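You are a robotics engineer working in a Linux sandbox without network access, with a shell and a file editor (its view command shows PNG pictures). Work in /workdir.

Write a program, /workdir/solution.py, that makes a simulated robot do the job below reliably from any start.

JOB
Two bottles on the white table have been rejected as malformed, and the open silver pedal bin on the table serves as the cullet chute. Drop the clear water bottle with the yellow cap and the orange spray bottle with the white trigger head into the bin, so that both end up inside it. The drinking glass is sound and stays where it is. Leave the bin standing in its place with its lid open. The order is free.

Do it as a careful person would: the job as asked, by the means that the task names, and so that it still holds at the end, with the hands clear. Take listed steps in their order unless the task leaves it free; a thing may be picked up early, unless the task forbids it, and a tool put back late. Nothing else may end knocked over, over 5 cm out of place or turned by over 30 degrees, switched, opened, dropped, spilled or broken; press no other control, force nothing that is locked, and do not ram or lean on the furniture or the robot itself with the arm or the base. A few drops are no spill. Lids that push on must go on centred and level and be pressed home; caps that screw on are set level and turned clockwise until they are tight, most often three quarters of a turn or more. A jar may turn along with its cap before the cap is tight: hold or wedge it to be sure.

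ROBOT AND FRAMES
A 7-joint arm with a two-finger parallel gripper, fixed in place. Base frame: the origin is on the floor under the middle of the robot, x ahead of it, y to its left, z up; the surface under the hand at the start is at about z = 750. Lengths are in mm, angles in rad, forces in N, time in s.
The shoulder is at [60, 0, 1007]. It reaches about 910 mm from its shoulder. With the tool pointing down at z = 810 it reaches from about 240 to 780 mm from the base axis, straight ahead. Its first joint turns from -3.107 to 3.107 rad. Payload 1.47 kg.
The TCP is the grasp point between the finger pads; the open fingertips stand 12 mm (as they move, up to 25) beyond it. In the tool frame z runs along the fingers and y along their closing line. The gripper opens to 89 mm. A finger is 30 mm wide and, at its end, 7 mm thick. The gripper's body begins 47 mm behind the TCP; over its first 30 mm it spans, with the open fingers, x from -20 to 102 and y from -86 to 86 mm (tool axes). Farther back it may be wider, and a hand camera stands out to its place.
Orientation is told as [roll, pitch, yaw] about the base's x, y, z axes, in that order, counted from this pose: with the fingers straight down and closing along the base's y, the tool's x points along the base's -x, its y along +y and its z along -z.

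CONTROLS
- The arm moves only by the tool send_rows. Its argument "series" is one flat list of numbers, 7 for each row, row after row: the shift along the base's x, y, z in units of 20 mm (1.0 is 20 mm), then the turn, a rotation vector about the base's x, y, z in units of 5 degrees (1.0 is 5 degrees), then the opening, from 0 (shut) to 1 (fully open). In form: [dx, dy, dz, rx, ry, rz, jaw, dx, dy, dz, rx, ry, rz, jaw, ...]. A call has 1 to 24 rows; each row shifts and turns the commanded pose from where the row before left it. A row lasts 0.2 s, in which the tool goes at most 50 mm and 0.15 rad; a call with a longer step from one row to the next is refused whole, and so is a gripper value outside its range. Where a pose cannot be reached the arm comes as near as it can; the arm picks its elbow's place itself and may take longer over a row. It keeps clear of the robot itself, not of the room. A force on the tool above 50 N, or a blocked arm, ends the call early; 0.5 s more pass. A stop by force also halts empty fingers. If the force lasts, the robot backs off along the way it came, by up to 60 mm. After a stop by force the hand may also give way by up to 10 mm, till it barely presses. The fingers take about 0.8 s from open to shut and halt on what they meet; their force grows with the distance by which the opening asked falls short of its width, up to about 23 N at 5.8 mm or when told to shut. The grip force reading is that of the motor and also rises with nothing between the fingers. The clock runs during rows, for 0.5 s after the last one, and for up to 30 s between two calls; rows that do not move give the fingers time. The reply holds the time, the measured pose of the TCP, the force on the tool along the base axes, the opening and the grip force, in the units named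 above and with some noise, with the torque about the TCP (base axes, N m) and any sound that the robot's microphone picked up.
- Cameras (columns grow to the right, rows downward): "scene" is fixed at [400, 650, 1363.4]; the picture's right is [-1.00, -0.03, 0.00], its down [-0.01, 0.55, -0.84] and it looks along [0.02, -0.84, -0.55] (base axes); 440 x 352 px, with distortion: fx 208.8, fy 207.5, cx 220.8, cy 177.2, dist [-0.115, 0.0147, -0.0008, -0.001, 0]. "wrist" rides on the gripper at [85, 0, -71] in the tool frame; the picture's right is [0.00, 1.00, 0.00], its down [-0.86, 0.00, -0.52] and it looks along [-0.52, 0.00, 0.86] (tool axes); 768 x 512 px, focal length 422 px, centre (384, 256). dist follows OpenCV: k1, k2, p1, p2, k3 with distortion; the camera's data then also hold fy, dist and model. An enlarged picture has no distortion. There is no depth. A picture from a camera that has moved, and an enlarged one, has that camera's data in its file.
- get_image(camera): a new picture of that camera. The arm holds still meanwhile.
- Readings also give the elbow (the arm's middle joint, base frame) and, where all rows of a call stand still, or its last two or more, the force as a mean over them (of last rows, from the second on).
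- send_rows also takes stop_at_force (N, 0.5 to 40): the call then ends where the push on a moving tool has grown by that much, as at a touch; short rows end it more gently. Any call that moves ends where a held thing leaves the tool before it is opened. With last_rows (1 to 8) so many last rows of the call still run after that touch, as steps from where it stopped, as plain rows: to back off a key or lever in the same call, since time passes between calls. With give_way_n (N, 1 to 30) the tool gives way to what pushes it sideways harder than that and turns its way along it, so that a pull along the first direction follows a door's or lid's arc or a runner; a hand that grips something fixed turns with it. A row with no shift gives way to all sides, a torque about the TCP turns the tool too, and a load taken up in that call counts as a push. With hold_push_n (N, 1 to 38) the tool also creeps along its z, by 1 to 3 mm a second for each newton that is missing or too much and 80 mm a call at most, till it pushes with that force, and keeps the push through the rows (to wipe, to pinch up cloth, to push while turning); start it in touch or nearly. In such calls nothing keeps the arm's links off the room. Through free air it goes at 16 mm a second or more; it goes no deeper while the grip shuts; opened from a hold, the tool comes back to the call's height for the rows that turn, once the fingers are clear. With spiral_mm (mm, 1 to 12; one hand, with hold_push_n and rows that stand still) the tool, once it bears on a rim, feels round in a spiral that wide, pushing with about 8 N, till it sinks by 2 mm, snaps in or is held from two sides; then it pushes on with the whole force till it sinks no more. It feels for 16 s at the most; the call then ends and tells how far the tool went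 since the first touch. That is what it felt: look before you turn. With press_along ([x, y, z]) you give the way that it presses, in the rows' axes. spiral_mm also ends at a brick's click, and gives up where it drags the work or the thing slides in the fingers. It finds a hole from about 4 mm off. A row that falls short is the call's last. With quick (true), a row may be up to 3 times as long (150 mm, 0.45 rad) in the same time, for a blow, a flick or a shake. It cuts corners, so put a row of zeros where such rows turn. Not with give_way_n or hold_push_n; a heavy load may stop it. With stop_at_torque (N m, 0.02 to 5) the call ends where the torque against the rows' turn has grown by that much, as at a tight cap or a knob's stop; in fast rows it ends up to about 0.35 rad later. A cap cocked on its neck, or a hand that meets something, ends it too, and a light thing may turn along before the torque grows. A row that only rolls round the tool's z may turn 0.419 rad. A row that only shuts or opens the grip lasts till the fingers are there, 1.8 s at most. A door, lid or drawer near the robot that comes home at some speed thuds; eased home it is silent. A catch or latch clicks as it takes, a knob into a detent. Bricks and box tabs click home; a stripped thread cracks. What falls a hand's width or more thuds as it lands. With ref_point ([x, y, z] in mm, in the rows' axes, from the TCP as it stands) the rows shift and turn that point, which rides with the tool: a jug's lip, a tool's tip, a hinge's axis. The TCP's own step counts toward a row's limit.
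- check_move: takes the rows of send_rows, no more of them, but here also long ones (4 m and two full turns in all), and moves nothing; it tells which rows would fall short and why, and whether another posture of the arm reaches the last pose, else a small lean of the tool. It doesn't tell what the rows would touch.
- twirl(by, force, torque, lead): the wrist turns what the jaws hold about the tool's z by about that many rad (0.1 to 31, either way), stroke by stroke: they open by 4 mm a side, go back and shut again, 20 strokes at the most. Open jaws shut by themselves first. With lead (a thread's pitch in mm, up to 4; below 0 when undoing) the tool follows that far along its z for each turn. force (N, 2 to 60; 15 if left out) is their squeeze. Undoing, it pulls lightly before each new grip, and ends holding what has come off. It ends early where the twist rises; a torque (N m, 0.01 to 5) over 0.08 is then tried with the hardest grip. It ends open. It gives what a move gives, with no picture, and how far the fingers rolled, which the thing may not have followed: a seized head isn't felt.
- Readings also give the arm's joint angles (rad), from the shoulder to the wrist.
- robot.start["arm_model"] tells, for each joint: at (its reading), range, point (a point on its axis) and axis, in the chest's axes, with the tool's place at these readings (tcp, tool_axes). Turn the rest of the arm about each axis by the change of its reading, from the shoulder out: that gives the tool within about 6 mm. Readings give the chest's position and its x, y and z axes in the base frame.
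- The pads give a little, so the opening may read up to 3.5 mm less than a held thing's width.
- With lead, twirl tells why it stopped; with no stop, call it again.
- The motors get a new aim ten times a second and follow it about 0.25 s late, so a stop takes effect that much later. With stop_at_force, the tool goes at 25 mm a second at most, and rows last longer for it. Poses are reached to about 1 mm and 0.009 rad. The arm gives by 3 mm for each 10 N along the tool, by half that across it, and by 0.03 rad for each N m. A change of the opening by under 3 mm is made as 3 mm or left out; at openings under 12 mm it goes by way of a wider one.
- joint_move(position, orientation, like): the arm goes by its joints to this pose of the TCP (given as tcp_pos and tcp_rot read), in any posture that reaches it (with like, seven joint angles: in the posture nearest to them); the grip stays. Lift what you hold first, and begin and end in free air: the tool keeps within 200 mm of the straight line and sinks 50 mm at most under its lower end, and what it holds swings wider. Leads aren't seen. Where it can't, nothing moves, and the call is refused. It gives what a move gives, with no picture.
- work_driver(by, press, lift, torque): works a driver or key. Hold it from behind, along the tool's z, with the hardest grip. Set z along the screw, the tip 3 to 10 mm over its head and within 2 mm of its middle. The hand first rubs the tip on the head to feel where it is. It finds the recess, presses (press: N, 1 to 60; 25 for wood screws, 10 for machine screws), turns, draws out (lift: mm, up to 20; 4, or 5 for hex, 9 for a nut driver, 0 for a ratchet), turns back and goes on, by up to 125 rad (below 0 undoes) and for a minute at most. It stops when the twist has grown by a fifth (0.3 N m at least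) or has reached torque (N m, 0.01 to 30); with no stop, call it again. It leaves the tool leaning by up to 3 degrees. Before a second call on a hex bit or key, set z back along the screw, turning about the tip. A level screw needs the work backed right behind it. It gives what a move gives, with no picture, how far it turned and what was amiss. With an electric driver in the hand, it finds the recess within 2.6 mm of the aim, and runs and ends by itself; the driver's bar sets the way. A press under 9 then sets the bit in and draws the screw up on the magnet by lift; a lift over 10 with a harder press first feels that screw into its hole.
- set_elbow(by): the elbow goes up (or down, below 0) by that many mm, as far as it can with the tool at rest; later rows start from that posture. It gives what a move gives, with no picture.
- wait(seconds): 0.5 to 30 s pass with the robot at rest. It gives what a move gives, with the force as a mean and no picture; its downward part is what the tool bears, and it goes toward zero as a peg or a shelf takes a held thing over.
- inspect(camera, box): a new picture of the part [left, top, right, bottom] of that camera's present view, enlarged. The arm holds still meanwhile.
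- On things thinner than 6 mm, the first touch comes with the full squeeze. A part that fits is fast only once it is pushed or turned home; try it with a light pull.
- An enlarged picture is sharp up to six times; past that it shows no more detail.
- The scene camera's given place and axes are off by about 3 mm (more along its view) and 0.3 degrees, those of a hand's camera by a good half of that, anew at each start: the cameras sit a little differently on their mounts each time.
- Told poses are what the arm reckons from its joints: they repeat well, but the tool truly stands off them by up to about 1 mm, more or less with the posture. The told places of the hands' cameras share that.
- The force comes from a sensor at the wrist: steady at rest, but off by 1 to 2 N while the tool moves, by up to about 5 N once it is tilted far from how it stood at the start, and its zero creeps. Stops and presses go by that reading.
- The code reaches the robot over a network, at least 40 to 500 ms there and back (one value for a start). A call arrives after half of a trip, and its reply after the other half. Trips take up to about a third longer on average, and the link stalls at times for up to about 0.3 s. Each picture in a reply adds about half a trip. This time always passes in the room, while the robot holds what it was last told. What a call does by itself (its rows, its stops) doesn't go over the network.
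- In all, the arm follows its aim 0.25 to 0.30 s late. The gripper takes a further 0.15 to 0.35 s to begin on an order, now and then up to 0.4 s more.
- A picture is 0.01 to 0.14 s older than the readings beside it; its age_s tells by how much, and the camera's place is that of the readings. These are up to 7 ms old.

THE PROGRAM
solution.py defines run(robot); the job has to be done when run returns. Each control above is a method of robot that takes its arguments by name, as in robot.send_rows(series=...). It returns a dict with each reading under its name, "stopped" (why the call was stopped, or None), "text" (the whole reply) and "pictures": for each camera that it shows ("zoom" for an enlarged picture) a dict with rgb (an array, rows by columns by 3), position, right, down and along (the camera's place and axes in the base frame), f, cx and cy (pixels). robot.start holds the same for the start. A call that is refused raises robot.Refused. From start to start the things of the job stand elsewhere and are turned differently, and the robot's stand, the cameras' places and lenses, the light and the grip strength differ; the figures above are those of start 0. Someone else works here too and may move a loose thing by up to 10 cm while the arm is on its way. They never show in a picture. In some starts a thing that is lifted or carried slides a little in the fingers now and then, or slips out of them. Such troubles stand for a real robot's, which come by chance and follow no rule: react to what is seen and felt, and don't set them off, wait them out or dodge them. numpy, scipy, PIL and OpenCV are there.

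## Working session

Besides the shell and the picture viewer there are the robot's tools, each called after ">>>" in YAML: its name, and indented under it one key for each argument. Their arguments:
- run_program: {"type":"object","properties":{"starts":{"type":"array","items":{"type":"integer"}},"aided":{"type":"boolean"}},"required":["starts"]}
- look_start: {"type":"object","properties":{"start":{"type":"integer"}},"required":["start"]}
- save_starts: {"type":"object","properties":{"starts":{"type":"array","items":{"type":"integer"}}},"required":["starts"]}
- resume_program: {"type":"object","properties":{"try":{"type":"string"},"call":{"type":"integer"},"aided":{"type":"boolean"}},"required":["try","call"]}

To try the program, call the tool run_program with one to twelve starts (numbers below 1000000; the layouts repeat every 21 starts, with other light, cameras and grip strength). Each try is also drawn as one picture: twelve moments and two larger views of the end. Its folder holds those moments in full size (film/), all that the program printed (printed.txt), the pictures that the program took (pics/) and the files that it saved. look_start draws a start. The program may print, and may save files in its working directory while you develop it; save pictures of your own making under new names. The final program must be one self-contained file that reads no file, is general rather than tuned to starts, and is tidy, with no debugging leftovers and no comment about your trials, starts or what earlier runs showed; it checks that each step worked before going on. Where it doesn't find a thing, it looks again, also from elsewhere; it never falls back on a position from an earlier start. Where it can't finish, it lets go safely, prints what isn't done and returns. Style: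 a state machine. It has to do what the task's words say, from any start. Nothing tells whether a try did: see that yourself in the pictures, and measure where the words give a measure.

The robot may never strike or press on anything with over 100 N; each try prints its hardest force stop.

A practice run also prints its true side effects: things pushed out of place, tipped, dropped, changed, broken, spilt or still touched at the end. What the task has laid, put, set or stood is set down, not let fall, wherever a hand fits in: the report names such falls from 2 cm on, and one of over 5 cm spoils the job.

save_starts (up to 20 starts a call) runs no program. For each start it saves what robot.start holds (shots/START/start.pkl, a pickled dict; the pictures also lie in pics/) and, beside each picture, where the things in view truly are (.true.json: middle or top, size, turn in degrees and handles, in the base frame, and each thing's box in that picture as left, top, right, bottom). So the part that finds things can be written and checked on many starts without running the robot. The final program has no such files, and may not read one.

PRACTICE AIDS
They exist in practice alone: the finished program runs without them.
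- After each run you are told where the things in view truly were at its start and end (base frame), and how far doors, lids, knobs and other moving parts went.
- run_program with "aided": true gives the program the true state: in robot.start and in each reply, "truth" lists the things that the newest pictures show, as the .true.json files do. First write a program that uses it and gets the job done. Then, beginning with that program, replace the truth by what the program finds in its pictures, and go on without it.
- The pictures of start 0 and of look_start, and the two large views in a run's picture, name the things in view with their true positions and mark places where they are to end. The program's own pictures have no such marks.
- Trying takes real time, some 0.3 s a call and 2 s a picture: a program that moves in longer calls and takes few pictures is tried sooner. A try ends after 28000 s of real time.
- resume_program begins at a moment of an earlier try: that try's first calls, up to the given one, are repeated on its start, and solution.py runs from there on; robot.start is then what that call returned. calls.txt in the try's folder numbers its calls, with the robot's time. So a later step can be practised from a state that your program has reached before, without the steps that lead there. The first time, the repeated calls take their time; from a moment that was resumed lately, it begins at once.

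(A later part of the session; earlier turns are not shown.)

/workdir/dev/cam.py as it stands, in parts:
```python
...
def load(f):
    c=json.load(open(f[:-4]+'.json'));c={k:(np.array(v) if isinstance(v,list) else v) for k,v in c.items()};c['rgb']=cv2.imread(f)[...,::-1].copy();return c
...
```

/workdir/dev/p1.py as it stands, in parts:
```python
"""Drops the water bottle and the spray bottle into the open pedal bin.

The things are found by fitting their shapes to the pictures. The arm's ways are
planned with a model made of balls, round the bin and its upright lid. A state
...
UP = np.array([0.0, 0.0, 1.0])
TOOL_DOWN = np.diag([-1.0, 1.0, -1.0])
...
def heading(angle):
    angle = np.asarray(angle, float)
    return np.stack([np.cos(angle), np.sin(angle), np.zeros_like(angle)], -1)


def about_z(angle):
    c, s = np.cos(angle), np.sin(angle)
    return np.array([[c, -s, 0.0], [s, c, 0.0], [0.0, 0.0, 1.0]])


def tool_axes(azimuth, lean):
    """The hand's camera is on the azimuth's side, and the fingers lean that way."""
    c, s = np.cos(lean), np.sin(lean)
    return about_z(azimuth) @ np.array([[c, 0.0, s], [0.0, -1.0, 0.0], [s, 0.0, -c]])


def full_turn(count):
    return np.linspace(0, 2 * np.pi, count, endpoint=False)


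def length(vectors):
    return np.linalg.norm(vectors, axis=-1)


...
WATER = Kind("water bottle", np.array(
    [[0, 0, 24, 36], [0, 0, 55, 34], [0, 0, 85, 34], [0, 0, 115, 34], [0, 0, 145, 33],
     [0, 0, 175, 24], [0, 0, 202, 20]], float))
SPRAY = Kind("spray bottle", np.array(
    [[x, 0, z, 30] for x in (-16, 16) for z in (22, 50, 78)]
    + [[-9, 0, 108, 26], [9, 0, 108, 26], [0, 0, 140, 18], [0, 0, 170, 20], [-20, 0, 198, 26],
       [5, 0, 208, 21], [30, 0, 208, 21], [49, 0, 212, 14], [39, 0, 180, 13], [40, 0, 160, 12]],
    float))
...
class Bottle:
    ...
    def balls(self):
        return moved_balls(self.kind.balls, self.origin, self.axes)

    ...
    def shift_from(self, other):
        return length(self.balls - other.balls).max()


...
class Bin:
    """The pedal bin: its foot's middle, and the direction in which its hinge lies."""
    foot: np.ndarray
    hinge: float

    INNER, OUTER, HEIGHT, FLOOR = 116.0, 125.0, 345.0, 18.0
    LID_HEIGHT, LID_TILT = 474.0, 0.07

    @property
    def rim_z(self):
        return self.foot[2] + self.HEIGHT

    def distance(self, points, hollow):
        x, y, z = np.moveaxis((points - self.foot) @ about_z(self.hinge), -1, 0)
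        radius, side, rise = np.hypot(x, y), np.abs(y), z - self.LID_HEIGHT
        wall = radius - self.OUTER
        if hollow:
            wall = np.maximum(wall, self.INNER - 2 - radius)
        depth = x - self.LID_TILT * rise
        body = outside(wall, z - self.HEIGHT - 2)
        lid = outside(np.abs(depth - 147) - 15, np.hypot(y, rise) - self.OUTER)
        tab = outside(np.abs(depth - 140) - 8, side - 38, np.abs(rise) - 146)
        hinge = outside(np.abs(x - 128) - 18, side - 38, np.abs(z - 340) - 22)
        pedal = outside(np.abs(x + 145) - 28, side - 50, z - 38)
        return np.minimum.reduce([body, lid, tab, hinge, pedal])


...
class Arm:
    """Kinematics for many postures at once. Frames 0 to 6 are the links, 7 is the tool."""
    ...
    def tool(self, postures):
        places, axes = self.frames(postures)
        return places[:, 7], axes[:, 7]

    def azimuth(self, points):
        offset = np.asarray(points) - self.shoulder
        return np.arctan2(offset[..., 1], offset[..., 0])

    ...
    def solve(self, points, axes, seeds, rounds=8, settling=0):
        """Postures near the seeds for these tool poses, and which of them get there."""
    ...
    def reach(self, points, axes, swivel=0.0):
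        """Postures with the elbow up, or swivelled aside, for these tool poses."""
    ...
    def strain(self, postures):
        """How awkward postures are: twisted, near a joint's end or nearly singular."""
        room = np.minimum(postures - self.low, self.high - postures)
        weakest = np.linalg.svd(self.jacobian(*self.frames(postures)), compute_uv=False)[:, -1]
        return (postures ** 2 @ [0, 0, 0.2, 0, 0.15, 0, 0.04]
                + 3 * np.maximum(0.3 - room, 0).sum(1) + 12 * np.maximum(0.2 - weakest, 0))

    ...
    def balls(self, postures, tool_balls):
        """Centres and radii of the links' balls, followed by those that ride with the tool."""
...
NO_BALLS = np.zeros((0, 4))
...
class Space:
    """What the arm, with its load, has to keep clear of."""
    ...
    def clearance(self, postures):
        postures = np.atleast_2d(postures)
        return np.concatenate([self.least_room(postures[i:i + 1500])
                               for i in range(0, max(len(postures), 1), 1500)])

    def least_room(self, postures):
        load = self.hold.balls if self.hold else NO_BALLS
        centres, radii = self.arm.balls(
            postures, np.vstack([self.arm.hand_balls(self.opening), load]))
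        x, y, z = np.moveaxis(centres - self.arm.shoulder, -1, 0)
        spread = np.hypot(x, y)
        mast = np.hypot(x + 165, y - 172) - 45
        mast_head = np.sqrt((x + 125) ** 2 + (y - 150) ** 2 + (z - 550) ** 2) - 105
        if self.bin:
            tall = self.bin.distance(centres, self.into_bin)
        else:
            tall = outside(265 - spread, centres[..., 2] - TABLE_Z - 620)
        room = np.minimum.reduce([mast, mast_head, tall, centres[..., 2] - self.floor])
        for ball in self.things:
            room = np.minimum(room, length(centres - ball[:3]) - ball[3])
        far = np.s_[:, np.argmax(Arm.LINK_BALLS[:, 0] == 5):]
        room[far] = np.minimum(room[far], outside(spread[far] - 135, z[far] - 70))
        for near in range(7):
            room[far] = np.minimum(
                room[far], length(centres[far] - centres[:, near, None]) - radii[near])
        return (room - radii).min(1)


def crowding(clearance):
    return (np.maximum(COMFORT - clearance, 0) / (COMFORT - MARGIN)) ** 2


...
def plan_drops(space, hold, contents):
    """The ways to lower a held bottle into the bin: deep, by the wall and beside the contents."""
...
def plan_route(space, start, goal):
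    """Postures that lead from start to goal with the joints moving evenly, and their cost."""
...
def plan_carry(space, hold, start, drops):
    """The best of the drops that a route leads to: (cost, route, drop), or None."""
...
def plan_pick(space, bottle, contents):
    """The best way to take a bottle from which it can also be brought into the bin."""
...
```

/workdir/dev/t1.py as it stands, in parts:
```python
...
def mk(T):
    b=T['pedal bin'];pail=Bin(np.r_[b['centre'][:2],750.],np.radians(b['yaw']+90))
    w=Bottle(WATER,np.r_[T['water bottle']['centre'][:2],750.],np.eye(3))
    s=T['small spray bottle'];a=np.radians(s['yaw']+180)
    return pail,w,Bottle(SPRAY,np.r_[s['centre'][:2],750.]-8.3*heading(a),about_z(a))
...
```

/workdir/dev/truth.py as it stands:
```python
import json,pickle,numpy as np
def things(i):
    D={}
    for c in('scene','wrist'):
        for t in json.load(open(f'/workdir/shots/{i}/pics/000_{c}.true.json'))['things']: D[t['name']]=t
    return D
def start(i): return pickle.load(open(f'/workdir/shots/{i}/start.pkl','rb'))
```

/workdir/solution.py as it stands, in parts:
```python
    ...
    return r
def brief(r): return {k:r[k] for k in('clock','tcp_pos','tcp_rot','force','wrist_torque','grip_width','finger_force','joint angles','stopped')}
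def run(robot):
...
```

```bash
cd /workdir; cat > dev/aided.py <<'E'
# ---- aided job (development only)
import pickle,time
np.set_printoptions(precision=2,suppress=True,linewidth=200)
class Lost(Exception): pass
class Job:
    def __init__(s,robot):
        s.robot=robot;s.r=robot.start;s.arm=Arm(robot.start);s.T={};s.log=[];s.note('start',robot.start);s.hold=None
    def note(s,what,r):
        s.log.append((what,{k:v for k,v in r.items() if k not in('pictures',)}))
        for t in r.get('truth',[]):
            o=s.T.get(t['name'])
            if o and t['name'] in('water bottle','small spray bottle','pedal bin','tumbler') and not getattr(s,'hold',None) and length(np.subtract(o['centre'],t['centre']))>8 and t['centre'][2]==o['centre'][2]:
                print('MOVED',t['name'],o['centre'],t['centre'],o['yaw'],t['yaw'],'at',what,s.phase,s.r['clock'],s.r['tcp_pos'],r.get('tcp_pos'))
            s.T[t['name']]=t
    @property
    def q(s): return np.array(s.r['joint angles'])
    def do(s,what,r):
        s.note(what,r);s.r=r
        if r['stopped']: print('STOP',s.phase,r['stopped'],r['tcp_pos'],r['force'])
        if 'heard' in r and s.phase!='release': print('HEARD',s.phase,r['heard'])
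        if s.hold and r['grip_width']<s.hold.width-10: print('LOST',s.phase,r['clock']-s.t0,r['tcp_pos']);raise Lost
    def look(s,*cams):
        for c in cams: s.note(c+':'+s.phase,s.robot.get_image(camera=c))
    def follow(s,way):
        for a,b in zip(way,way[1:]):
            n=int(np.ceil(np.abs(b-a).max()/.6))
            for q in np.linspace(a,b,n+1)[1:]:
                p,R=s.arm.tool(q)
                s.do('jm',s.robot.joint_move(position=p[0].tolist(),orientation=Rotation.from_matrix(R[0]@TOOL_DOWN).as_euler('xyz').tolist(),like=q.tolist()))
                dev=length(s.arm.balls(q,NO_BALLS)[0]-s.arm.balls(s.q,NO_BALLS)[0]).max()
                if dev>12: print('DEV',s.phase,round(dev),q,s.q)
    def travel(s,space,goal):
        way,c=plan_route(space,s.q,goal);s.follow(way)
    def slide(s,p,opening,step=20,R=None,**kw):
        d=p-np.array(s.r['tcp_pos']);n=int(np.ceil(length(d)/step))
        w=np.zeros(3) if R is None else Rotation.from_matrix(R@s.arm.tool(s.q)[1][0].T).as_rotvec(degrees=True)
        s.do('rows',s.robot.send_rows(series=np.r_[d/n/20,w/n/5,opening/89].tolist()*n,**kw))
    def world(s):
        b=s.T['pedal bin'];s.bin=Bin(np.r_[b['centre'][:2],750.],np.radians(b['yaw']+90));s.B={}
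        t=s.T['water bottle']
        if t['tilt']<5 and t['centre'][2]<860: s.B[WATER]=Bottle(WATER,np.r_[t['centre'][:2],750.],np.eye(3))
        t=s.T['small spray bottle'];a=np.radians(t['yaw']+180)
        if t['tilt']<5 and t['centre'][2]<866: s.B[SPRAY]=Bottle(SPRAY,np.r_[t['centre'][:2],750.]-8.3*heading(a),about_z(a))
    def space(s,but=None): return Space(s.arm,s.bin,np.vstack([NO_BALLS]+[b.balls for k,b in s.B.items() if k is not but]))
    def lookout(s,az):
        return s.arm.reach((s.arm.shoulder+270*heading(az)+460*UP)[None],tool_axes(az,.87)[None])[0][0]
    def peeks(s):
        P=[];A=[];C=[]
        for az in s.arm.azimuth(s.bin.foot)+np.radians([-60,-30,0,30,60]):
          for h in (1290,1350):
            for d in heading(full_turn(8)):
                c=s.bin.foot*[1,1,0]+45*d+h*UP;R=tool_axes(az,.47-(45*d@heading(az))/450);P.append(c-R@[85,0,-71]);A.append(R);C.append(c)
        q,ok=s.arm.reach(np.array(P),np.array(A));room=s.space().clearance(q);C=np.array(C)
        cost=np.where(ok&(room>20),s.arm.strain(q)+2*crowding(room),np.inf)
        i=np.argmin(cost+length(q-s.q));j=np.argmin(cost+length(q-q[i])+np.maximum(80-length((C-C[i])[:,:2]),0)/10)
        return [q[k] for k in (i,j) if np.isfinite(cost[k])]
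    def one(s):
        s.world();plans={k:plan_pick(s.space(k),b,s.contents) for k,b in s.B.items()}
        k=min((k for k in plans if plans[k]),key=lambda k:plans[k].cost);p=plans[k];b=s.B[k];g=p.grasp
        print(k.name,'lean',round(np.degrees(g.hold.lean)),'gc',round(g.cost,1))
        for s.phase,q in(('hover',p.hover),('before',p.before)):
            s.travel(s.space(),q);s.look('wrist');s.world()
            if s.B[k].shift_from(b)>5: return
        s.phase='approach';s.slide(g.point,89,15,g.axes);s.look('wrist');s.world()
        if s.B[k].shift_from(b)>5: s.slide(g.point-75*g.axes[:,2],89);return
        s.phase='shut';s.do('shut',s.robot.send_rows(series=[0]*7));s.hold=g.hold;s.t0=s.r['clock'];print(' width',s.r['grip_width'],s.r['finger_force'],s.r['force'])
        s.phase='lift';s.slide(g.point+130*UP,0,22);s.look('wrist','scene');print(' lifted',s.r['grip_width'],s.r['force'],'drift',round(length(s.arm.balls(p.lifted,NO_BALLS)[0]-s.arm.balls(s.q,NO_BALLS)[0]).max()))
        sp=s.space(k);c,route,drop=plan_carry(sp,g.hold,s.q,plan_drops(sp,g.hold,s.contents))
        s.phase='carry';s.follow(route);s.look('wrist')
        s.phase='lower';P,R=s.arm.tool(drop.way[-1]);s.slide(P[0],0,20,R[0],stop_at_force=4)
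        print(' lowered',30*len(drop.way)-30,'t',round(s.r['clock']-s.t0),'drift',round(length(s.arm.balls(drop.way[-1],NO_BALLS)[0]-s.arm.balls(s.q,NO_BALLS)[0]).max()),'room',replace(sp,into_bin=True,opening=g.hold.release_opening).clearance(s.q))
        s.phase='release';s.hold=None;s.do('open',s.robot.send_rows(series=[0]*6+[g.hold.release_opening/89]))
        s.phase='retreat';s.slide(np.array(s.r['tcp_pos'])*[1,1,0]+UP*min(max(1170,s.r['tcp_pos'][2]+30),1345),g.hold.release_opening,25)
        s.do('open',s.robot.send_rows(series=[0]*6+[1]))
        s.B.pop(k);s.phase='peek'
        for q in s.peeks(): s.travel(s.space(),q);s.look('wrist')
        t=s.T['water bottle' if k is WATER else 'small spray bottle'];print(' in bin',np.subtract(t['centre'],s.bin.foot),'aim',P[0]-s.bin.foot,'tilt',t['tilt'],t['foot_top_z'])
        c=np.array(t['centre']);top=np.array(s.T['lid']['centre']) if k is WATER else c+[0,0,t['foot_top_z'][1]-c[2]-15]
        s.contents=np.column_stack([np.linspace(2*c-top,top,6),[25]*6])
    def run(s):
        s.phase='rise';az=s.arm.azimuth(s.r['tcp_pos']);s.slide(s.arm.shoulder+170*heading(az)+372*UP,89,25)
        azs=[-.6,.1,.8] if az<.1 else [.8,.1,-.6]
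        s.phase='survey'
        for a in azs: s.travel(Space(s.arm),s.lookout(a));s.look('wrist')
        s.look('scene');s.contents=NO_BALLS
        for n in range(6):
            s.world()
            if not s.B: break
            try: s.one()
            except Lost:
                s.hold=None;s.phase='lost';s.do('w',s.robot.wait(seconds=3));s.do('open',s.robot.send_rows(series=[0]*6+[1]));s.look('wrist')
                for a in azs: s.travel(replace(s.space(),into_bin=True),s.lookout(a));s.look('wrist')
                s.look('scene');print([(t['name'],t['centre'],t.get('tilt')) for t in s.T.values()])
def run(robot):
    j=Job(robot)
    try: j.run()
    finally: pickle.dump(j.log,open('log.pkl','wb'))
E
cat dev/p1.py dev/aided.py > solution.py; cat > /tmp/t.py <<'E'
import sys;sys.path[:0]=['/workdir','/workdir/dev']
from solution import *
from truth import *
for i in (0,14,16,20,30):
    st=start(i);a=Arm(st);az=a.azimuth(st['tcp_pos'])
    q,ok=a.solve((a.shoulder+170*heading(az)+372*UP)[None],TOOL_DOWN[None],st['joint angles'],20)
    g,ok2=a.reach((a.shoulder+270*heading(.8)+460*UP)[None],tool_axes(.8,.87)[None])
    print(q,ok,g,ok2,Space(a).clearance(np.vstack([q,g])));print(plan_route(Space(a),q[0],g[0]))
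E
python3 /tmp/t.py
```

```text
[[ 1.2  -0.35 -0.3   0.92 -0.18  2.55 -2.37]] [ True] [[ 0.8  -0.69  0.    1.45 -0.    1.51 -0.  ]] [ True] [50.64 25.07]
(array([[ 1.2 , -0.35, -0.3 ,  0.92, -0.18,  2.55, -2.37],
       [ 1.16, -0.44, -0.29,  0.93, -0.14,  2.43, -2.23],
       [ 0.75, -0.6 , -0.02,  1.32,  0.02,  1.54, -0.16],
       [ 0.8 , -0.69,  0.  ,  1.45, -0.  ,  1.51, -0.  ]]), np.float64(3.4376014454367336))
[[-1.76 -0.43  0.44  0.88  0.36  2.55  2.1 ]] [False] [[ 0.8  -0.69  0.    1.45 -0.    1.51 -0.  ]] [ True] [37.96 25.07]
(array([[-1.76, -0.43,  0.44,  0.88,  0.36,  2.55,  2.1 ],
       [-1.06, -0.28,  0.29,  0.81, -0.07,  1.99,  1.03],
       [-0.48, -0.32,  0.13,  1.07,  0.08,  1.6 ,  0.7 ],
       [ 0.62, -0.56,  0.  ,  1.37, -0.02,  1.59,  0.43],
       [ 0.8 , -0.69,  0.  ,  1.45, -0.  ,  1.51, -0.  ]]), np.float64(6.087214149846956))
[[-0.95 -0.32 -0.    0.93 -0.    2.52  2.19]] [ True] [[ 0.8  -0.69  0.    1.45 -0.    1.51 -0.  ]] [ True] [37.75 25.07]
(array([[-0.95, -0.32, -0.  ,  0.93, -0.  ,  2.52,  2.19],
       [-0.97, -0.25, -0.23,  0.78,  0.1 ,  2.22,  2.05],
       [ 0.73, -0.57,  0.01,  1.32,  0.01,  1.51,  0.09],
       [ 0.8 , -0.69,  0.  ,  1.45, -0.  ,  1.51, -0.  ]]), np.float64(5.0256147099558195))
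[[-1.5  -0.44  0.45  0.87  0.39  2.55  2.4 ]] [False] [[ 0.8  -0.69  0.    1.45 -0.    1.51 -0.  ]] [ True] [37.81 25.07]
(array([[-1.5 , -0.44,  0.45,  0.87,  0.39,  2.55,  2.4 ],
       [-1.21, -0.23,  0.37,  0.76,  0.27,  1.92,  1.94],
       [-0.75, -0.3 ,  0.17,  1.  ,  0.16,  1.64,  1.37],
       [-0.47, -0.34,  0.04,  1.05,  0.17,  1.51,  1.11],
       [-0.25, -0.38,  0.05,  1.28,  0.24,  1.32,  0.89],
       [-0.23, -0.5 ,  0.  ,  1.32, -0.01,  1.51,  0.73],
       [ 0.71, -0.58,  0.01,  1.32,  0.01,  1.51,  0.09],
       [ 0.8 , -0.69,  0.  ,  1.45, -0.  ,  1.51, -0.  ]]), np.float64(5.774645532679081))
[[ 1.43 -0.32  0.04  0.93  0.02  2.52 -1.65]] [ True] [[ 0.8  -0.69  0.    1.45 -0.    1.51 -0.  ]] [ True] [-20.22  25.07]
(array([[ 1.43, -0.32,  0.04,  0.93,  0.02,  2.52, -1.65],
       [ 1.36, -0.31,  0.  ,  0.94, -0.03,  2.47, -1.54],
       [ 1.29, -0.33,  0.01,  1.03,  0.  ,  2.42, -1.4 ],
       [ 1.28, -0.38, -0.05,  1.  , -0.01,  2.33, -1.36],
       [ 1.27, -0.38, -0.06,  1.01,  0.01,  2.24, -1.25],
       [ 1.19, -0.45, -0.1 ,  1.06, -0.02,  2.17, -1.12],
       [ 1.15, -0.46, -0.14,  1.07, -0.02,  2.08, -0.96],
       [ 0.8 , -0.69,  0.  ,  1.45, -0.  ,  1.51, -0.  ]]), np.float64(8.981682745113554))
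```

```bash
cd /workdir; sed -i 's/tall = outside(265 - spread, centres\[..., 2\] - TABLE_Z - 620)/tall = outside(265 - spread, -x, centres[..., 2] - TABLE_Z - 620)/' dev/p1.py; sed -i 's/270\*heading(az)+460\*UP/290*heading(az)+490*UP/; s/az=s.arm.azimuth(s.r\[.tcp_pos.\]);/az=np.clip(s.arm.azimuth(s.r["tcp_pos"]),-.8,.8);/' dev/aided.py; cat dev/p1.py dev/aided.py > solution.py; python3 - <<'E'
import sys;sys.path[:0]=['/workdir','/workdir/dev']
from solution import *
from truth import *
a=Arm(start(0))
for az in(-1.1,-.9,-.6,.1,.8,1.3):
    g,ok2=a.reach((a.shoulder+290*heading(az)+490*UP)[None],tool_axes(az,.87)[None]);print(g,ok2,Space(a).clearance(g))
E
```

```text
[[-1.1  -0.54  0.    1.24 -0.    1.58 -0.  ]] [ True] [4.06]
[[-0.9  -0.54  0.    1.24 -0.    1.58  0.  ]] [ True] [-9.86]
[[-0.6  -0.54  0.    1.24 -0.    1.58 -0.  ]] [ True] [-3.55]
[[ 0.1  -0.54  0.    1.24 -0.    1.58 -0.  ]] [ True] [37.27]
[[ 0.8  -0.54  0.    1.24 -0.    1.58 -0.  ]] [ True] [48.01]
[[ 1.3  -0.54  0.    1.24 -0.    1.58 -0.  ]] [ True] [5.82]
```

>>> run_program:
  starts: [0,2,8,19]
  aided: true

```text
start 0: the program ran to its end; ended at 112 s after 65 calls; force stops 0; side effects: none; picture: runs/006_start0/film.png
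truly, at the start (base frame, mm): water bottle middle [336.0, 370.0, 856.0], turned -82.0 degrees; pedal bin middle [457.0, -173.0, 922.0], turned -176.0 degrees; small spray bottle middle [469.0, 371.0, 862.0], turned 149.0 degrees; lid middle [336.0, 370.0, 960.0], turned -82.0 degrees
truly, at the end (base frame, mm): water bottle middle [439.0, -114.0, 880.0], turned -172.0 degrees; pedal bin middle [457.0, -173.0, 922.0], turned -176.0 degrees; small spray bottle middle [478.0, -209.0, 886.0], turned 119.0 degrees; pedal bin lid middle [467.0, -321.0, 1224.0], turned to 94.0 degrees (shut 0.0, open 94.0); lid middle [439.0, -114.0, 984.0], turned -172.0 degrees
truly, parts that move: pedal bin lid turns from 0 (shut) to 94 (open) degrees: 94 at the start, 94 to 94 on the way, 94 at the end; small spray bottle trigger turns from 0 (shut) to 20 (open) degrees: -0 at the start, -0 to -0 on the way, -0 at the end; pedal turns from 0 (shut) to 6 (open) degrees: -0 at the start, -0 to -0 on the way, -0 at the end
spray bottle lean 30 gc -0.0
 width 23.9 22.4 [-0.3, 0.0, 0.1]
 lifted 23.9 [-0.2, 0.4, -5.0] drift 4
 lowered 330 t 25 drift 4 room [26.85]
 in bin [ 21. -36. 136.] aim [ 10.85 -27.58 268.  ] tilt 0 [774.0, 999.0]
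water bottle lean 15 gc 0
 width 30.9 22.9 [0.2, -0.1, -0.2]
 lifted 30.9 [-0.4, 0.4, -5.8] drift 6
 lowered 180 t 20 drift 1 room [50.61]
 in bin [-18.  59. 130.] aim [-19.16  58.97 416.  ] tilt 0 [774.0, 987.0]

start 2: the program ran to its end; ended at 91 s after 66 calls; force stops 0; side effects: none; picture: runs/006_start2/film.png
truly, at the start (base frame, mm): water bottle middle [496.0, 454.0, 856.0], turned 135.0 degrees; pedal bin middle [532.0, 19.0, 922.0], turned 86.0 degrees; small spray bottle middle [455.0, 636.0, 862.0], turned -128.0 degrees; pedal bin lid middle [384.0, 30.0, 1224.0], turned to 94.0 degrees (shut 0.0, open 94.0)
truly, at the end (base frame, mm): water bottle middle [516.0, 77.0, 880.0], turned 84.0 degrees; pedal bin middle [532.0, 19.0, 922.0], turned 86.0 degrees; small spray bottle middle [596.0, 0.0, 888.0], turned -106.0 degrees; pedal bin lid middle [385.0, 30.0, 1224.0], turned to 94.0 degrees (shut 0.0, open 94.0); lid middle [516.0, 77.0, 984.0], turned 84.0 degrees
truly, parts that move: pedal bin lid turns from 0 (shut) to 94 (open) degrees: 94 at the start, 94 to 94 on the way, 94 at the end
spray bottle lean 30 gc -0.0
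 width 23.9 27.8 [0.5, 1.2, -0.6]
 lifted 23.9 [0.9, 1.1, -5.7] drift 5
DEV carry 23 [-0.1   0.06  0.04  0.93  0.29  1.7  -0.51] [ 0.21  0.07 -0.29  0.93  0.33  1.71 -0.52]
DEV carry 27 [-0.23 -0.04 -0.01  1.12  0.3   1.61 -0.55] [ 0.14 -0.04 -0.35  1.12  0.28  1.61 -0.53]
 lowered 90 t 16 drift 29 room [44.42]
DEV peek 16 [-0.41 -0.06 -0.02  1.42  0.56  1.71 -1.41] [-0.19 -0.06 -0.22  1.43  0.55  1.7  -1.4 ]
 in bin [ 64. -19. 138.] aim [ 10.04 -59.72 508.  ] tilt 21 [765.0, 1011.0]
water bottle lean 30 gc 0
DEV hover 13 [ 0.84 -0.08 -0.03  1.67 -0.19  1.12  0.42] [ 0.67 -0.07  0.13  1.66 -0.17  1.12  0.4 ]
DEV hover 21 [ 1.01  0.   -0.06  1.82 -0.4   0.94  0.86] [ 0.72  0.    0.22  1.82 -0.4   0.94  0.86]
 width 30.8 28.3 [0.7, 0.5, -0.3]
 lifted 30.8 [0.8, 0.7, -5.2] drift 4
DEV carry 15 [ 0.43  0.01 -0.    1.04 -0.47  1.8   0.91] [ 0.63  0.01 -0.2   1.04 -0.47  1.8   0.91]
 lowered 90 t 12 drift 15 room [24.07]
DEV peek 19 [ 0.26  0.03 -0.01  1.25 -0.36  1.74  1.18] [ 0.52  0.03 -0.27  1.25 -0.35  1.74  1.18]
 in bin [-16.  58. 130.] aim [-19.16  58.97 506.  ] tilt 0 [774.0, 987.0]

start 8: the program ran to its end; ended at 102 s after 68 calls; force stops 0; side effects: none; picture: runs/006_start8/film.png
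truly, at the start (base frame, mm): water bottle middle [469.0, 324.0, 856.0], turned 41.0 degrees; pedal bin middle [476.0, -152.0, 922.0], turned -89.0 degrees; small spray bottle middle [536.0, 609.0, 862.0], turned 130.0 degrees; pedal bin lid middle [624.0, -149.0, 1224.0], turned to 94.0 degrees (shut 0.0, open 94.0)
truly, at the end (base frame, mm): water bottle middle [415.0, -162.0, 880.0], turned -5.0 degrees; pedal bin middle [476.0, -152.0, 922.0], turned -89.0 degrees; small spray bottle middle [521.0, -183.0, 886.0], turned 40.0 degrees; pedal bin lid middle [624.0, -149.0, 1224.0], turned to 94.0 degrees (shut 0.0, open 94.0); lid middle [415.0, -162.0, 984.0], turned -5.0 degrees; small spray bottle trigger middle [498.0, -203.0, 954.0], turned to -0.0 degrees (shut 0.0, open 20.0); pedal middle [326.0, -155.0, 789.0], turned to -0.0 degrees (shut 0.0, open 6.0)
truly, parts that move: pedal bin lid turns from 0 (shut) to 94 (open) degrees: 94 at the start, 94 to 94 on the way, 94 at the end; small spray bottle trigger turns from 0 (shut) to 20 (open) degrees: -0 at the start, -0 to -0 on the way, -0 at the end; pedal turns from 0 (shut) to 6 (open) degrees: -0 at the start, -0 to -0 on the way, -0 at the end
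water bottle lean 30 gc 0
 width 30.7 28.2 [-0.4, 0.7, 0.3]
 lifted 30.7 [0.0, 0.7, -5.0] drift 2
 lowered 210 t 18 drift 10 room [35.38]
 in bin [-61. -10. 130.] aim [-62.   0. 386.] tilt 0 [774.0, 987.0]
spray bottle lean 60 gc 3.3
 width 24.0 27.9 [-2.1, 0.3, 0.5]
 lifted 24.0 [-1.2, 0.5, -4.8] drift 1
 lowered 180 t 20 drift 3 room [50.05]
 in bin [ 45. -31. 136.] aim [ 36.49 -39.07 418.  ] tilt 0 [774.0, 999.0]

start 19: the program ran to its end; ended at 128 s after 81 calls; force stops 0; side effects: none; picture: runs/006_start19/film.png
truly, at the start (base frame, mm): water bottle middle [548.0, -409.0, 856.0], turned -102.0 degrees; pedal bin middle [323.0, -600.0, 922.0], turned -17.0 degrees; small spray bottle middle [663.0, -190.0, 862.0], turned 2.0 degrees; pedal bin lid middle [367.0, -458.0, 1224.0], turned to 94.0 degrees (shut 0.0, open 94.0)
truly, at the end (base frame, mm): pedal bin middle [323.0, -600.0, 922.0], turned -17.0 degrees; small spray bottle middle [691.0, -387.0, 772.0], turned -1.0 degrees
truly, parts that move: pedal bin lid turns from 0 (shut) to 94 (open) degrees: 94 at the start, 94 to 94 on the way, 94 at the end; small spray bottle trigger turns from 0 (shut) to 20 (open) degrees: -0 at the start, -0 to -0 on the way, -0 at the end; left notepad cover turns from 0 (shut) to 182 (open) degrees: -0 at the start, -0 to -0 on the way, -0 at the end; pedal turns from 0 (shut) to 6 (open) degrees: -0 at the start, -0 to -0 on the way, -0 at the end
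water bottle lean 45 gc 0
 width 30.4 24.9 [2.4, -1.9, 4.1]
 lifted 30.4 [1.9, -1.9, -4.0] drift 10
 lowered 90 t 24 drift 3 room [43.95]
 in bin [-59.  -2. 130.] aim [-62.   0. 506.] tilt 0 [774.0, 987.0]
spray bottle lean 60 gc 0.7
 width 24.1 25.2 [2.0, 0.0, 2.6]
 lifted 24.1 [2.4, -0.3, -2.6] drift 3
STOP carry the held thing left the tool; the commanded pose is now the measured one [680.6, -212.1, 1199.9] [2.3, -0.6, 2.2]
HEARD carry thud
LOST carry 7.299999999999997 [680.6, -212.1, 1199.9]
[('water bottle', [264.0, -602.0, 880.0], 0), ('pedal bin', [323.0, -600.0, 922.0], 0), ('small spray bottle', [691.0, -387.0, 772.0], 95), ('pedal bin lid', [367.0, -458.0, 1224.0], None), ('small spray bottle trigger', [632.0, -191.0, 1053.0], None), ('lid', [264.0, -602.0, 984.0], 0), ('tumbler', [810.0, -321.0, 796.0], 0), ('left notepad cover', [881.0, -633.0, 755.0], None), ('pedal', [278.0, -743.0, 789.0], None)]
```

```bash
cd /workdir; sed -i 's/125.0, 345.0, 18.0/125.0, 345.0, 24.0/' dev/p1.py; cat dev/p1.py dev/aided.py > solution.py; python3 - <<'E'
import pickle
L=pickle.load(open('runs/006_start19/log.pkl','rb'))
on=0
for w,r in L:
    if w=='shut': on+=1
    if on==2 and 'clock' in r:
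        t=[t for t in r.get('truth',[]) if t['name']=='small spray bottle']
        print(w,r['clock'],r['tcp_pos'],r['grip_width'],r['finger_force'],r['force'],r['wrist_torque'],t and (t[0]['centre'],t[0]['tilt']))
        if w=='open':break
E
```

```text
shut 98.3 [655.7, -189.8, 963.1] 24.1 25.2 [2.0, 0.0, 2.6] [-0.03, 0.46, 0.06] ([663.0, -190.0, 862.0], 0)
rows 100.1 [655.8, -190.7, 1091.8] 24.1 24.6 [2.4, -0.3, -2.6] [-0.03, 0.53, 0.03] ([663.0, -191.0, 985.0], 0)
jm 105.6 [680.6, -212.1, 1199.9] 0.0 18.0 [2.3, -0.6, 2.2] [0.05, 0.45, 0.07] ([688.0, -382.0, 774.0], 91)
w 109.2 [680.4, -212.1, 1199.3] 0.0 17.5 [2.6, -0.6, 2.3] [0.06, 0.48, 0.07] ([691.0, -387.0, 772.0], 95)
open 111.2 [680.4, -212.0, 1199.3] 88.9 0.0 [2.5, -0.6, 2.4] [0.07, 0.48, 0.08] ([691.0, -387.0, 772.0], 95)
```

>>> run_program:
  starts: [3,4,5,6,7,9,10,11]
  aided: true

```text
start 3: the program ran to its end; ended at 141 s after 77 calls; force stops 0; side effects: none; picture: runs/007_start3/film.png
truly, at the start (base frame, mm): water bottle middle [532.0, -54.0, 856.0], turned 146.0 degrees; pedal bin middle [436.0, -420.0, 922.0], turned -9.0 degrees; small spray bottle middle [712.0, -43.0, 862.0], turned -63.0 degrees; pedal bin lid middle [458.0, -274.0, 1224.0], turned to 94.0 degrees (shut 0.0, open 94.0); lid middle [532.0, -54.0, 960.0], turned 146.0 degrees
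truly, at the end (base frame, mm): water bottle middle [379.0, -423.0, 880.0], turned 67.0 degrees; pedal bin middle [436.0, -420.0, 922.0], turned -9.0 degrees; small spray bottle middle [500.0, -427.0, 886.0], turned -25.0 degrees; pedal bin lid middle [458.0, -274.0, 1224.0], turned to 94.0 degrees (shut 0.0, open 94.0); lid middle [379.0, -423.0, 984.0], turned 68.0 degrees; pedal middle [413.0, -568.0, 789.0], turned to -0.0 degrees (shut 0.0, open 6.0)
truly, parts that move: pedal bin lid turns from 0 (shut) to 94 (open) degrees: 94 at the start, 94 to 94 on the way, 94 at the end; small spray bottle trigger turns from 0 (shut) to 20 (open) degrees: -0 at the start, -0 to -0 on the way, -0 at the end; pedal turns from 0 (shut) to 6 (open) degrees: -0 at the start, -0 to -0 on the way, -0 at the end
water bottle lean 30 gc 0
 width 31.3 21.8 [-0.3, 0.1, 0.1]
 lifted 31.3 [-0.1, 0.0, -5.4] drift 4
 lowered 180 t 25 drift 4 room [38.3]
 in bin [-57.  -3. 130.] aim [-62.  -0. 416.] tilt 0 [774.0, 987.0]
spray bottle lean 45 gc 0.3
 width 23.9 22.1 [-0.2, 0.1, 0.4]
 lifted 23.9 [0.3, 0.2, -5.8] drift 1
DEV carry 27 [-0.89  0.04  0.01  1.23  0.3   1.14 -0.4 ] [-0.52  0.04 -0.37  1.23  0.31  1.15 -0.41]
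 lowered 120 t 28 drift 29 room [24.26]
 in bin [ 64.  -7. 136.] aim [ 43.32   4.94 478.  ] tilt 0 [774.0, 999.0]

start 4: the program ran to its end; ended at 112 s after 60 calls; force stops 0; side effects: none; picture: runs/007_start4/film.png
truly, at the start (base frame, mm): water bottle middle [779.0, 53.0, 856.0], turned -125.0 degrees; pedal bin middle [470.0, -414.0, 922.0], turned -128.0 degrees; small spray bottle middle [866.0, 157.0, 862.0], turned -177.0 degrees
truly, at the end (base frame, mm): water bottle middle [419.0, -377.0, 880.0], turned 175.0 degrees; pedal bin middle [470.0, -414.0, 922.0], turned -128.0 degrees; small spray bottle middle [534.0, -434.0, 886.0], turned 115.0 degrees; pedal bin lid middle [588.0, -504.0, 1224.0], turned to 94.0 degrees (shut 0.0, open 94.0); lid middle [419.0, -377.0, 984.0], turned 175.0 degrees; small spray bottle trigger middle [547.0, -462.0, 954.0], turned to -0.0 degrees (shut 0.0, open 20.0); pedal middle [352.0, -322.0, 789.0], turned to -0.0 degrees (shut 0.0, open 6.0)
truly, parts that move: pedal bin lid turns from 0 (shut) to 94 (open) degrees: 94 at the start, 94 to 94 on the way, 94 at the end; small spray bottle trigger turns from 0 (shut) to 20 (open) degrees: -0 at the start, -0 to -0 on the way, -0 at the end; pedal turns from 0 (shut) to 6 (open) degrees: -0 at the start, -0 to -0 on the way, -0 at the end
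water bottle lean 30 gc 0
 width 31.2 28.3 [0.0, 0.1, -0.2]
 lifted 31.2 [0.0, 0.5, -5.1] drift 2
 lowered 180 t 19 drift 6 room [55.14]
 in bin [-51.  37. 130.] aim [-50.16  36.44 416.  ] tilt 0 [774.0, 987.0]
spray bottle lean 45 gc -0.0
 width 24.0 28.1 [-0.5, 0.5, -0.4]
 lifted 24.0 [-0.3, 0.7, -5.4] drift 2
 lowered 180 t 19 drift 5 room [50.95]
 in bin [ 64. -20. 136.] aim [ 53.16   8.81 418.  ] tilt 0 [774.0, 999.0]

start 5: the program ran to its end; ended at 116 s after 66 calls; force stops 0; side effects: none; picture: runs/007_start5/film.png
truly, at the start (base frame, mm): water bottle middle [504.0, 89.0, 856.0], turned 48.0 degrees; pedal bin middle [453.0, -121.0, 922.0], turned 176.0 degrees; small spray bottle middle [497.0, 362.0, 862.0], turned -79.0 degrees; pedal bin lid middle [444.0, -269.0, 1224.0], turned to 94.0 degrees (shut 0.0, open 94.0)
truly, at the end (base frame, mm): water bottle middle [390.0, -122.0, 880.0], turned 70.0 degrees; pedal bin middle [453.0, -121.0, 922.0], turned 176.0 degrees; small spray bottle middle [498.0, -122.0, 886.0], turned -176.0 degrees; pedal bin lid middle [444.0, -269.0, 1224.0], turned to 94.0 degrees (shut 0.0, open 94.0); lid middle [390.0, -122.0, 984.0], turned 70.0 degrees; pedal middle [462.0, 29.0, 789.0], turned to -0.0 degrees (shut 0.0, open 6.0)
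truly, parts that move: pedal bin lid turns from 0 (shut) to 94 (open) degrees: 94 at the start, 94 to 94 on the way, 94 at the end; small spray bottle trigger turns from 0 (shut) to 20 (open) degrees: -0 at the start, -0 to -0 on the way, -0 at the end; pedal turns from 0 (shut) to 6 (open) degrees: -0 at the start, -0 to -0 on the way, -0 at the end
spray bottle lean 30 gc -0.0
 width 23.9 20.0 [-0.2, -0.1, 0.4]
 lifted 23.9 [-0.2, -0.1, -5.5] drift 2
DEV carry 13 [ 0.14 -0.06  0.18  1.5   0.47  1.44 -1.04] [ 0.31 -0.06  0.01  1.49  0.46  1.44 -1.04]
 lowered 330 t 24 drift 5 room [26.38]
 in bin [ 45.  -1. 136.] aim [ 27.52  -0.1  268.  ] tilt 0 [774.0, 999.0]
water bottle lean 30 gc 0
 width 30.7 19.4 [-0.4, -0.3, -0.4]
 lifted 30.7 [-0.6, -0.3, -5.5] drift 4
 lowered 180 t 17 drift 18 room [50.79]
 in bin [-63.  -1. 130.] aim [-62.   0. 416.] tilt 0 [774.0, 987.0]

start 6: the program ran to its end; ended at 107 s after 72 calls; force stops 0; side effects: none; picture: runs/007_start6/film.png
truly, at the start (base frame, mm): water bottle middle [432.0, 489.0, 856.0], turned -84.0 degrees; pedal bin middle [555.0, 72.0, 922.0], turned -9.0 degrees; small spray bottle middle [525.0, 298.0, 862.0], turned 103.0 degrees; pedal bin lid middle [579.0, 218.0, 1224.0], turned to 94.0 degrees (shut 0.0, open 94.0); lid middle [432.0, 489.0, 960.0], turned -84.0 degrees
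truly, at the end (base frame, mm): water bottle middle [494.0, 85.0, 880.0], turned -126.0 degrees; pedal bin middle [555.0, 72.0, 922.0], turned -9.0 degrees; small spray bottle middle [588.0, 5.0, 886.0], turned -121.0 degrees; pedal bin lid middle [579.0, 218.0, 1224.0], turned to 94.0 degrees (shut 0.0, open 94.0); lid middle [494.0, 85.0, 984.0], turned -126.0 degrees; pedal middle [530.0, -76.0, 789.0], turned to -0.0 degrees (shut 0.0, open 6.0)
truly, parts that move: pedal bin lid turns from 0 (shut) to 94 (open) degrees: 94 at the start, 94 to 94 on the way, 94 at the end; small spray bottle trigger turns from 0 (shut) to 20 (open) degrees: -0 at the start, -0 to -0 on the way, -0 at the end; pedal turns from 0 (shut) to 6 (open) degrees: -0 at the start, -0 to -0 on the way, -0 at the end
water bottle lean 30 gc 0
 width 30.8 27.7 [0.2, 0.4, 0.5]
 lifted 30.8 [0.9, 0.3, -5.7] drift 1
 lowered 180 t 18 drift 3 room [49.05]
 in bin [-61.  13. 130.] aim [-62.   0. 416.] tilt 0 [774.0, 987.0]
spray bottle lean 45 gc 1.3
DEV hover 16 [ 1.    0.05 -0.03  1.23 -0.33  1.67  1.73] [ 0.78  0.05  0.2   1.23 -0.35  1.67  1.74]
 width 24.0 27.6 [0.2, 0.9, 0.1]
 lifted 24.0 [-0.1, 0.1, -6.0] drift 1
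 lowered 180 t 22 drift 2 room [49.62]
 in bin [ 33. -67. 136.] aim [ 10.87 -59.91 418.  ] tilt 0 [774.0, 999.0]

start 7: the program ran to its end; ended at 124 s after 65 calls; force stops 0; side effects: none; picture: runs/007_start7/film.png
truly, at the start (base frame, mm): water bottle middle [555.0, 221.0, 856.0], turned -2.0 degrees; pedal bin middle [552.0, -38.0, 922.0], turned -174.0 degrees; small spray bottle middle [498.0, 369.0, 862.0], turned -51.0 degrees; pedal bin lid middle [568.0, -185.0, 1224.0], turned to 94.0 degrees (shut 0.0, open 94.0); lid middle [555.0, 221.0, 960.0], turned -2.0 degrees
truly, at the end (base frame, mm): water bottle middle [493.0, -41.0, 880.0], turned -27.0 degrees; pedal bin middle [552.0, -38.0, 922.0], turned -174.0 degrees; small spray bottle middle [591.0, -40.0, 886.0], turned 174.0 degrees; lid middle [493.0, -41.0, 984.0], turned -27.0 degrees; pedal bin lid middle [568.0, -185.0, 1224.0], turned to 94.0 degrees (shut 0.0, open 94.0); pedal middle [536.0, 111.0, 789.0], turned to -0.0 degrees (shut 0.0, open 6.0)
truly, parts that move: pedal bin lid turns from 0 (shut) to 94 (open) degrees: 94 at the start, 94 to 94 on the way, 94 at the end; small spray bottle trigger turns from 0 (shut) to 20 (open) degrees: -0 at the start, -0 to -0 on the way, -0 at the end; pedal turns from 0 (shut) to 6 (open) degrees: -0 at the start, -0 to -0 on the way, -0 at the end; left notepad cover turns from 0 (shut) to 182 (open) degrees: -0 at the start, -0 to -0 on the way, -0 at the end
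spray bottle lean 30 gc -0.0
 width 23.9 28.5 [0.6, 0.7, 0.2]
 lifted 23.9 [0.6, 0.2, -5.4] drift 2
 lowered 330 t 30 drift 1 room [26.31]
 in bin [ 39.  -2. 136.] aim [ 27.55   0.15 268.  ] tilt 0 [774.0, 999.0]
water bottle lean 30 gc 0
 width 30.7 27.8 [-0.4, -0.7, 1.1]
 lifted 30.7 [0.3, -0.2, -5.6] drift 4
 lowered 180 t 18 drift 3 room [48.68]
 in bin [-59.  -3. 130.] aim [-62.  -0. 416.] tilt 0 [774.0, 987.0]

start 9: the program ran to its end; ended at 141 s after 78 calls; force stops 0; side effects: none; picture: runs/007_start9/film.png
truly, at the start (base frame, mm): water bottle middle [401.0, 676.0, 856.0], turned -109.0 degrees; pedal bin middle [555.0, -12.0, 922.0], turned 23.0 degrees; small spray bottle middle [442.0, 567.0, 862.0], turned 151.0 degrees; pedal bin lid middle [498.0, 124.0, 1224.0], turned to 94.0 degrees (shut 0.0, open 94.0)
truly, at the end (base frame, mm): water bottle middle [539.0, -1.0, 805.0], turned 145.0 degrees; pedal bin middle [555.0, -12.0, 922.0], turned 23.0 degrees; small spray bottle middle [568.0, -6.0, 849.0], turned -125.0 degrees; pedal bin lid middle [498.0, 124.0, 1224.0], turned to 94.0 degrees (shut 0.0, open 94.0); small spray bottle trigger middle [538.0, 53.0, 882.0], turned to -0.0 degrees (shut 0.0, open 20.0); lid middle [598.0, 84.0, 805.0], turned 145.0 degrees; pedal middle [613.0, -151.0, 789.0], turned to -0.0 degrees (shut 0.0, open 6.0)
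truly, parts that move: pedal bin lid turns from 0 (shut) to 94 (open) degrees: 94 at the start, 94 to 94 on the way, 94 at the end; pedal turns from 0 (shut) to 6 (open) degrees: -0 at the start, -0 to -0 on the way, -0 at the end; small spray bottle trigger turns from 0 (shut) to 20 (open) degrees: -0 at the start, -0 to -0 on the way, -0 at the end
water bottle lean 30 gc 0
 width 30.9 19.8 [0.0, -0.4, 0.6]
 lifted 30.9 [0.0, -0.6, -5.0] drift 6
 lowered 180 t 33 drift 13 room [47.96]
HEARD retreat thud
 in bin [-13.   9.  56.] aim [-19.16 -58.97 416.  ] tilt 90 [770.0, 842.0]
spray bottle lean 45 gc 1.3
 width 23.9 20.3 [-0.2, -0.2, 0.9]
 lifted 23.9 [0.5, -0.1, -5.6] drift 2
DEV carry 15 [-0.24 -0.01  0.09  1.08  0.49  1.45 -0.63] [-0.04 -0.01 -0.11  1.07  0.49  1.46 -0.62]
DEV carry 17 [-0.4   0.07  0.03  1.14  0.66  1.49 -0.94] [-0.17  0.07 -0.22  1.13  0.68  1.51 -0.95]
 lowered 180 t 23 drift 20 room [51.37]
 in bin [13.  6. 99.] aim [ 43.71 -39.99 418.  ] tilt 60 [769.0, 930.0]

start 10: the program ran to its end; ended at 127 s after 63 calls; force stops 0; side effects: none; picture: runs/007_start10/film.png
truly, at the start (base frame, mm): water bottle middle [464.0, 198.0, 856.0], turned -55.0 degrees; pedal bin middle [582.0, -72.0, 922.0], turned -74.0 degrees; small spray bottle middle [492.0, 429.0, 862.0], turned 153.0 degrees; lid middle [464.0, 198.0, 960.0], turned -55.0 degrees
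truly, at the end (base frame, mm): water bottle middle [616.0, -55.0, 850.0], turned -112.0 degrees; pedal bin middle [582.0, -72.0, 922.0], turned -74.0 degrees; small spray bottle middle [573.0, -124.0, 887.0], turned 137.0 degrees; pedal bin lid middle [724.0, -31.0, 1224.0], turned to 94.0 degrees (shut 0.0, open 94.0); small spray bottle trigger middle [571.0, -159.0, 953.0], turned to -0.0 degrees (shut 0.0, open 20.0); lid middle [662.0, -134.0, 899.0], turned -112.0 degrees; pedal middle [438.0, -114.0, 789.0], turned to -0.0 degrees (shut 0.0, open 6.0)
truly, parts that move: pedal bin lid turns from 0 (shut) to 94 (open) degrees: 94 at the start, 94 to 94 on the way, 94 at the end; pedal turns from 0 (shut) to 6 (open) degrees: -0 at the start, -0 to -0 on the way, -0 at the end; small spray bottle trigger turns from 0 (shut) to 20 (open) degrees: -0 at the start, -0 to -0 on the way, -0 at the end
spray bottle lean 45 gc -0.0
 width 23.9 28.2 [0.3, -0.1, 0.3]
 lifted 23.9 [0.0, -0.3, -5.3] drift 0
 lowered 240 t 23 drift 8 room [40.34]
 in bin [  7. -51. 137.] aim [ 26.33 -16.62 358.  ] tilt 19 [772.0, 1003.0]
water bottle lean 30 gc 0
 width 31.2 28.3 [0.2, 0.4, 0.6]
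 lifted 31.2 [0.1, 0.2, -5.0] drift 2
 lowered 180 t 20 drift 1 room [49.92]
MOVED small spray bottle [585.0, -124.0, 887.0] [573.0, -124.0, 887.0] 138.0 137.0 at rows retreat 119.2 [563.2, -13.4, 1166.9] [563.0, -13.8, 1195.8]
 in bin [ 34.  17. 100.] aim [-19.16  58.97 416.  ] tilt 62 [762.0, 939.0]

start 11: the program ran to its end; ended at 148 s after 83 calls; force stops 0; side effects: none; picture: runs/007_start11/film.png
truly, at the start (base frame, mm): water bottle middle [351.0, 147.0, 856.0], turned 69.0 degrees; pedal bin middle [542.0, -389.0, 922.0], turned 7.0 degrees; small spray bottle middle [453.0, 430.0, 862.0], turned 179.0 degrees; pedal bin lid middle [523.0, -242.0, 1224.0], turned to 94.0 degrees (shut 0.0, open 94.0)
truly, at the end (base frame, mm): water bottle middle [492.0, -426.0, 880.0], turned -67.0 degrees; pedal bin middle [542.0, -389.0, 922.0], turned 7.0 degrees; small spray bottle middle [598.0, -351.0, 886.0], turned 172.0 degrees; pedal bin lid middle [523.0, -242.0, 1224.0], turned to 94.0 degrees (shut 0.0, open 94.0); lid middle [492.0, -426.0, 984.0], turned -67.0 degrees; pedal middle [561.0, -538.0, 789.0], turned to -0.0 degrees (shut 0.0, open 6.0)
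truly, parts that move: pedal bin lid turns from 0 (shut) to 94 (open) degrees: 94 at the start, 94 to 94 on the way, 94 at the end; small spray bottle trigger turns from 0 (shut) to 20 (open) degrees: -0 at the start, -0 to -0 on the way, -0 at the end; pedal turns from 0 (shut) to 6 (open) degrees: -0 at the start, -0 to -0 on the way, -0 at the end
water bottle lean 45 gc 0
 width 30.9 27.8 [0.8, 0.0, 0.4]
 lifted 30.9 [0.5, -0.2, -5.2] drift 4
 lowered 180 t 29 drift 4 room [48.89]
 in bin [-51. -37. 130.] aim [-50.16 -36.44 416.  ] tilt 0 [774.0, 987.0]
spray bottle lean 60 gc 0.2
 width 23.9 27.6 [-0.3, 0.8, -0.1]
 lifted 23.9 [-0.1, 0.3, -6.1] drift 1
 lowered 150 t 33 drift 7 room [22.5]
 in bin [ 56.  38. 136.] aim [ 26.72  27.   448.  ] tilt 0 [774.0, 999.0]
```

```bash
cd /workdir; python3 - <<'E'
import re
s=open('dev/aided.py').read()
s=s.replace("if dev>12","if dev>32").replace(";print(' width',s.r['grip_width'],s.r['finger_force'],s.r['force'])","")
s=re.sub(r";print\(' lifted'.*","",s)
s=re.sub(r"        print\(' lowered'.*\n","",s)
s=re.sub(r";print\(' in bin'.*","",s)
s=re.sub(r"        print\(k.name,'lean'.*\n","",s)
open('dev/aided.py','w').write(s)
E
cat dev/p1.py dev/aided.py > solution.py
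cat > dev/slides.py <<'E'
import pickle,glob,sys,numpy as np
for f in sorted(glob.glob(sys.argv[1]+'/log.pkl')):
    L=pickle.load(open(f,'rb'));name=None;out=''
    for w,r in L:
        if 'clock' not in r: continue
        T={t['name']:t for t in r.get('truth',[])}
        if w=='shut': name='water bottle' if r['grip_width']>27 else 'small spray bottle';z0=None;out+=' | '+name[:5];last=0;t0=r['clock']
        if w=='open':name=None
        if name and name in T:
            z=T[name]['centre'][2]-r['tcp_pos'][2]
            if z0 is None:z0=z
            if abs(z-z0-last)>2.5: last=z-z0;out+=f" {w}@{r['clock']-t0:.0f}s dz{last:.0f} tilt{T[name]['tilt']} w{r['grip_width']} z{r['tcp_pos'][2]:.0f}"
    if 'dz' in out: print(f,out)
E
```

```text
(no output)
```

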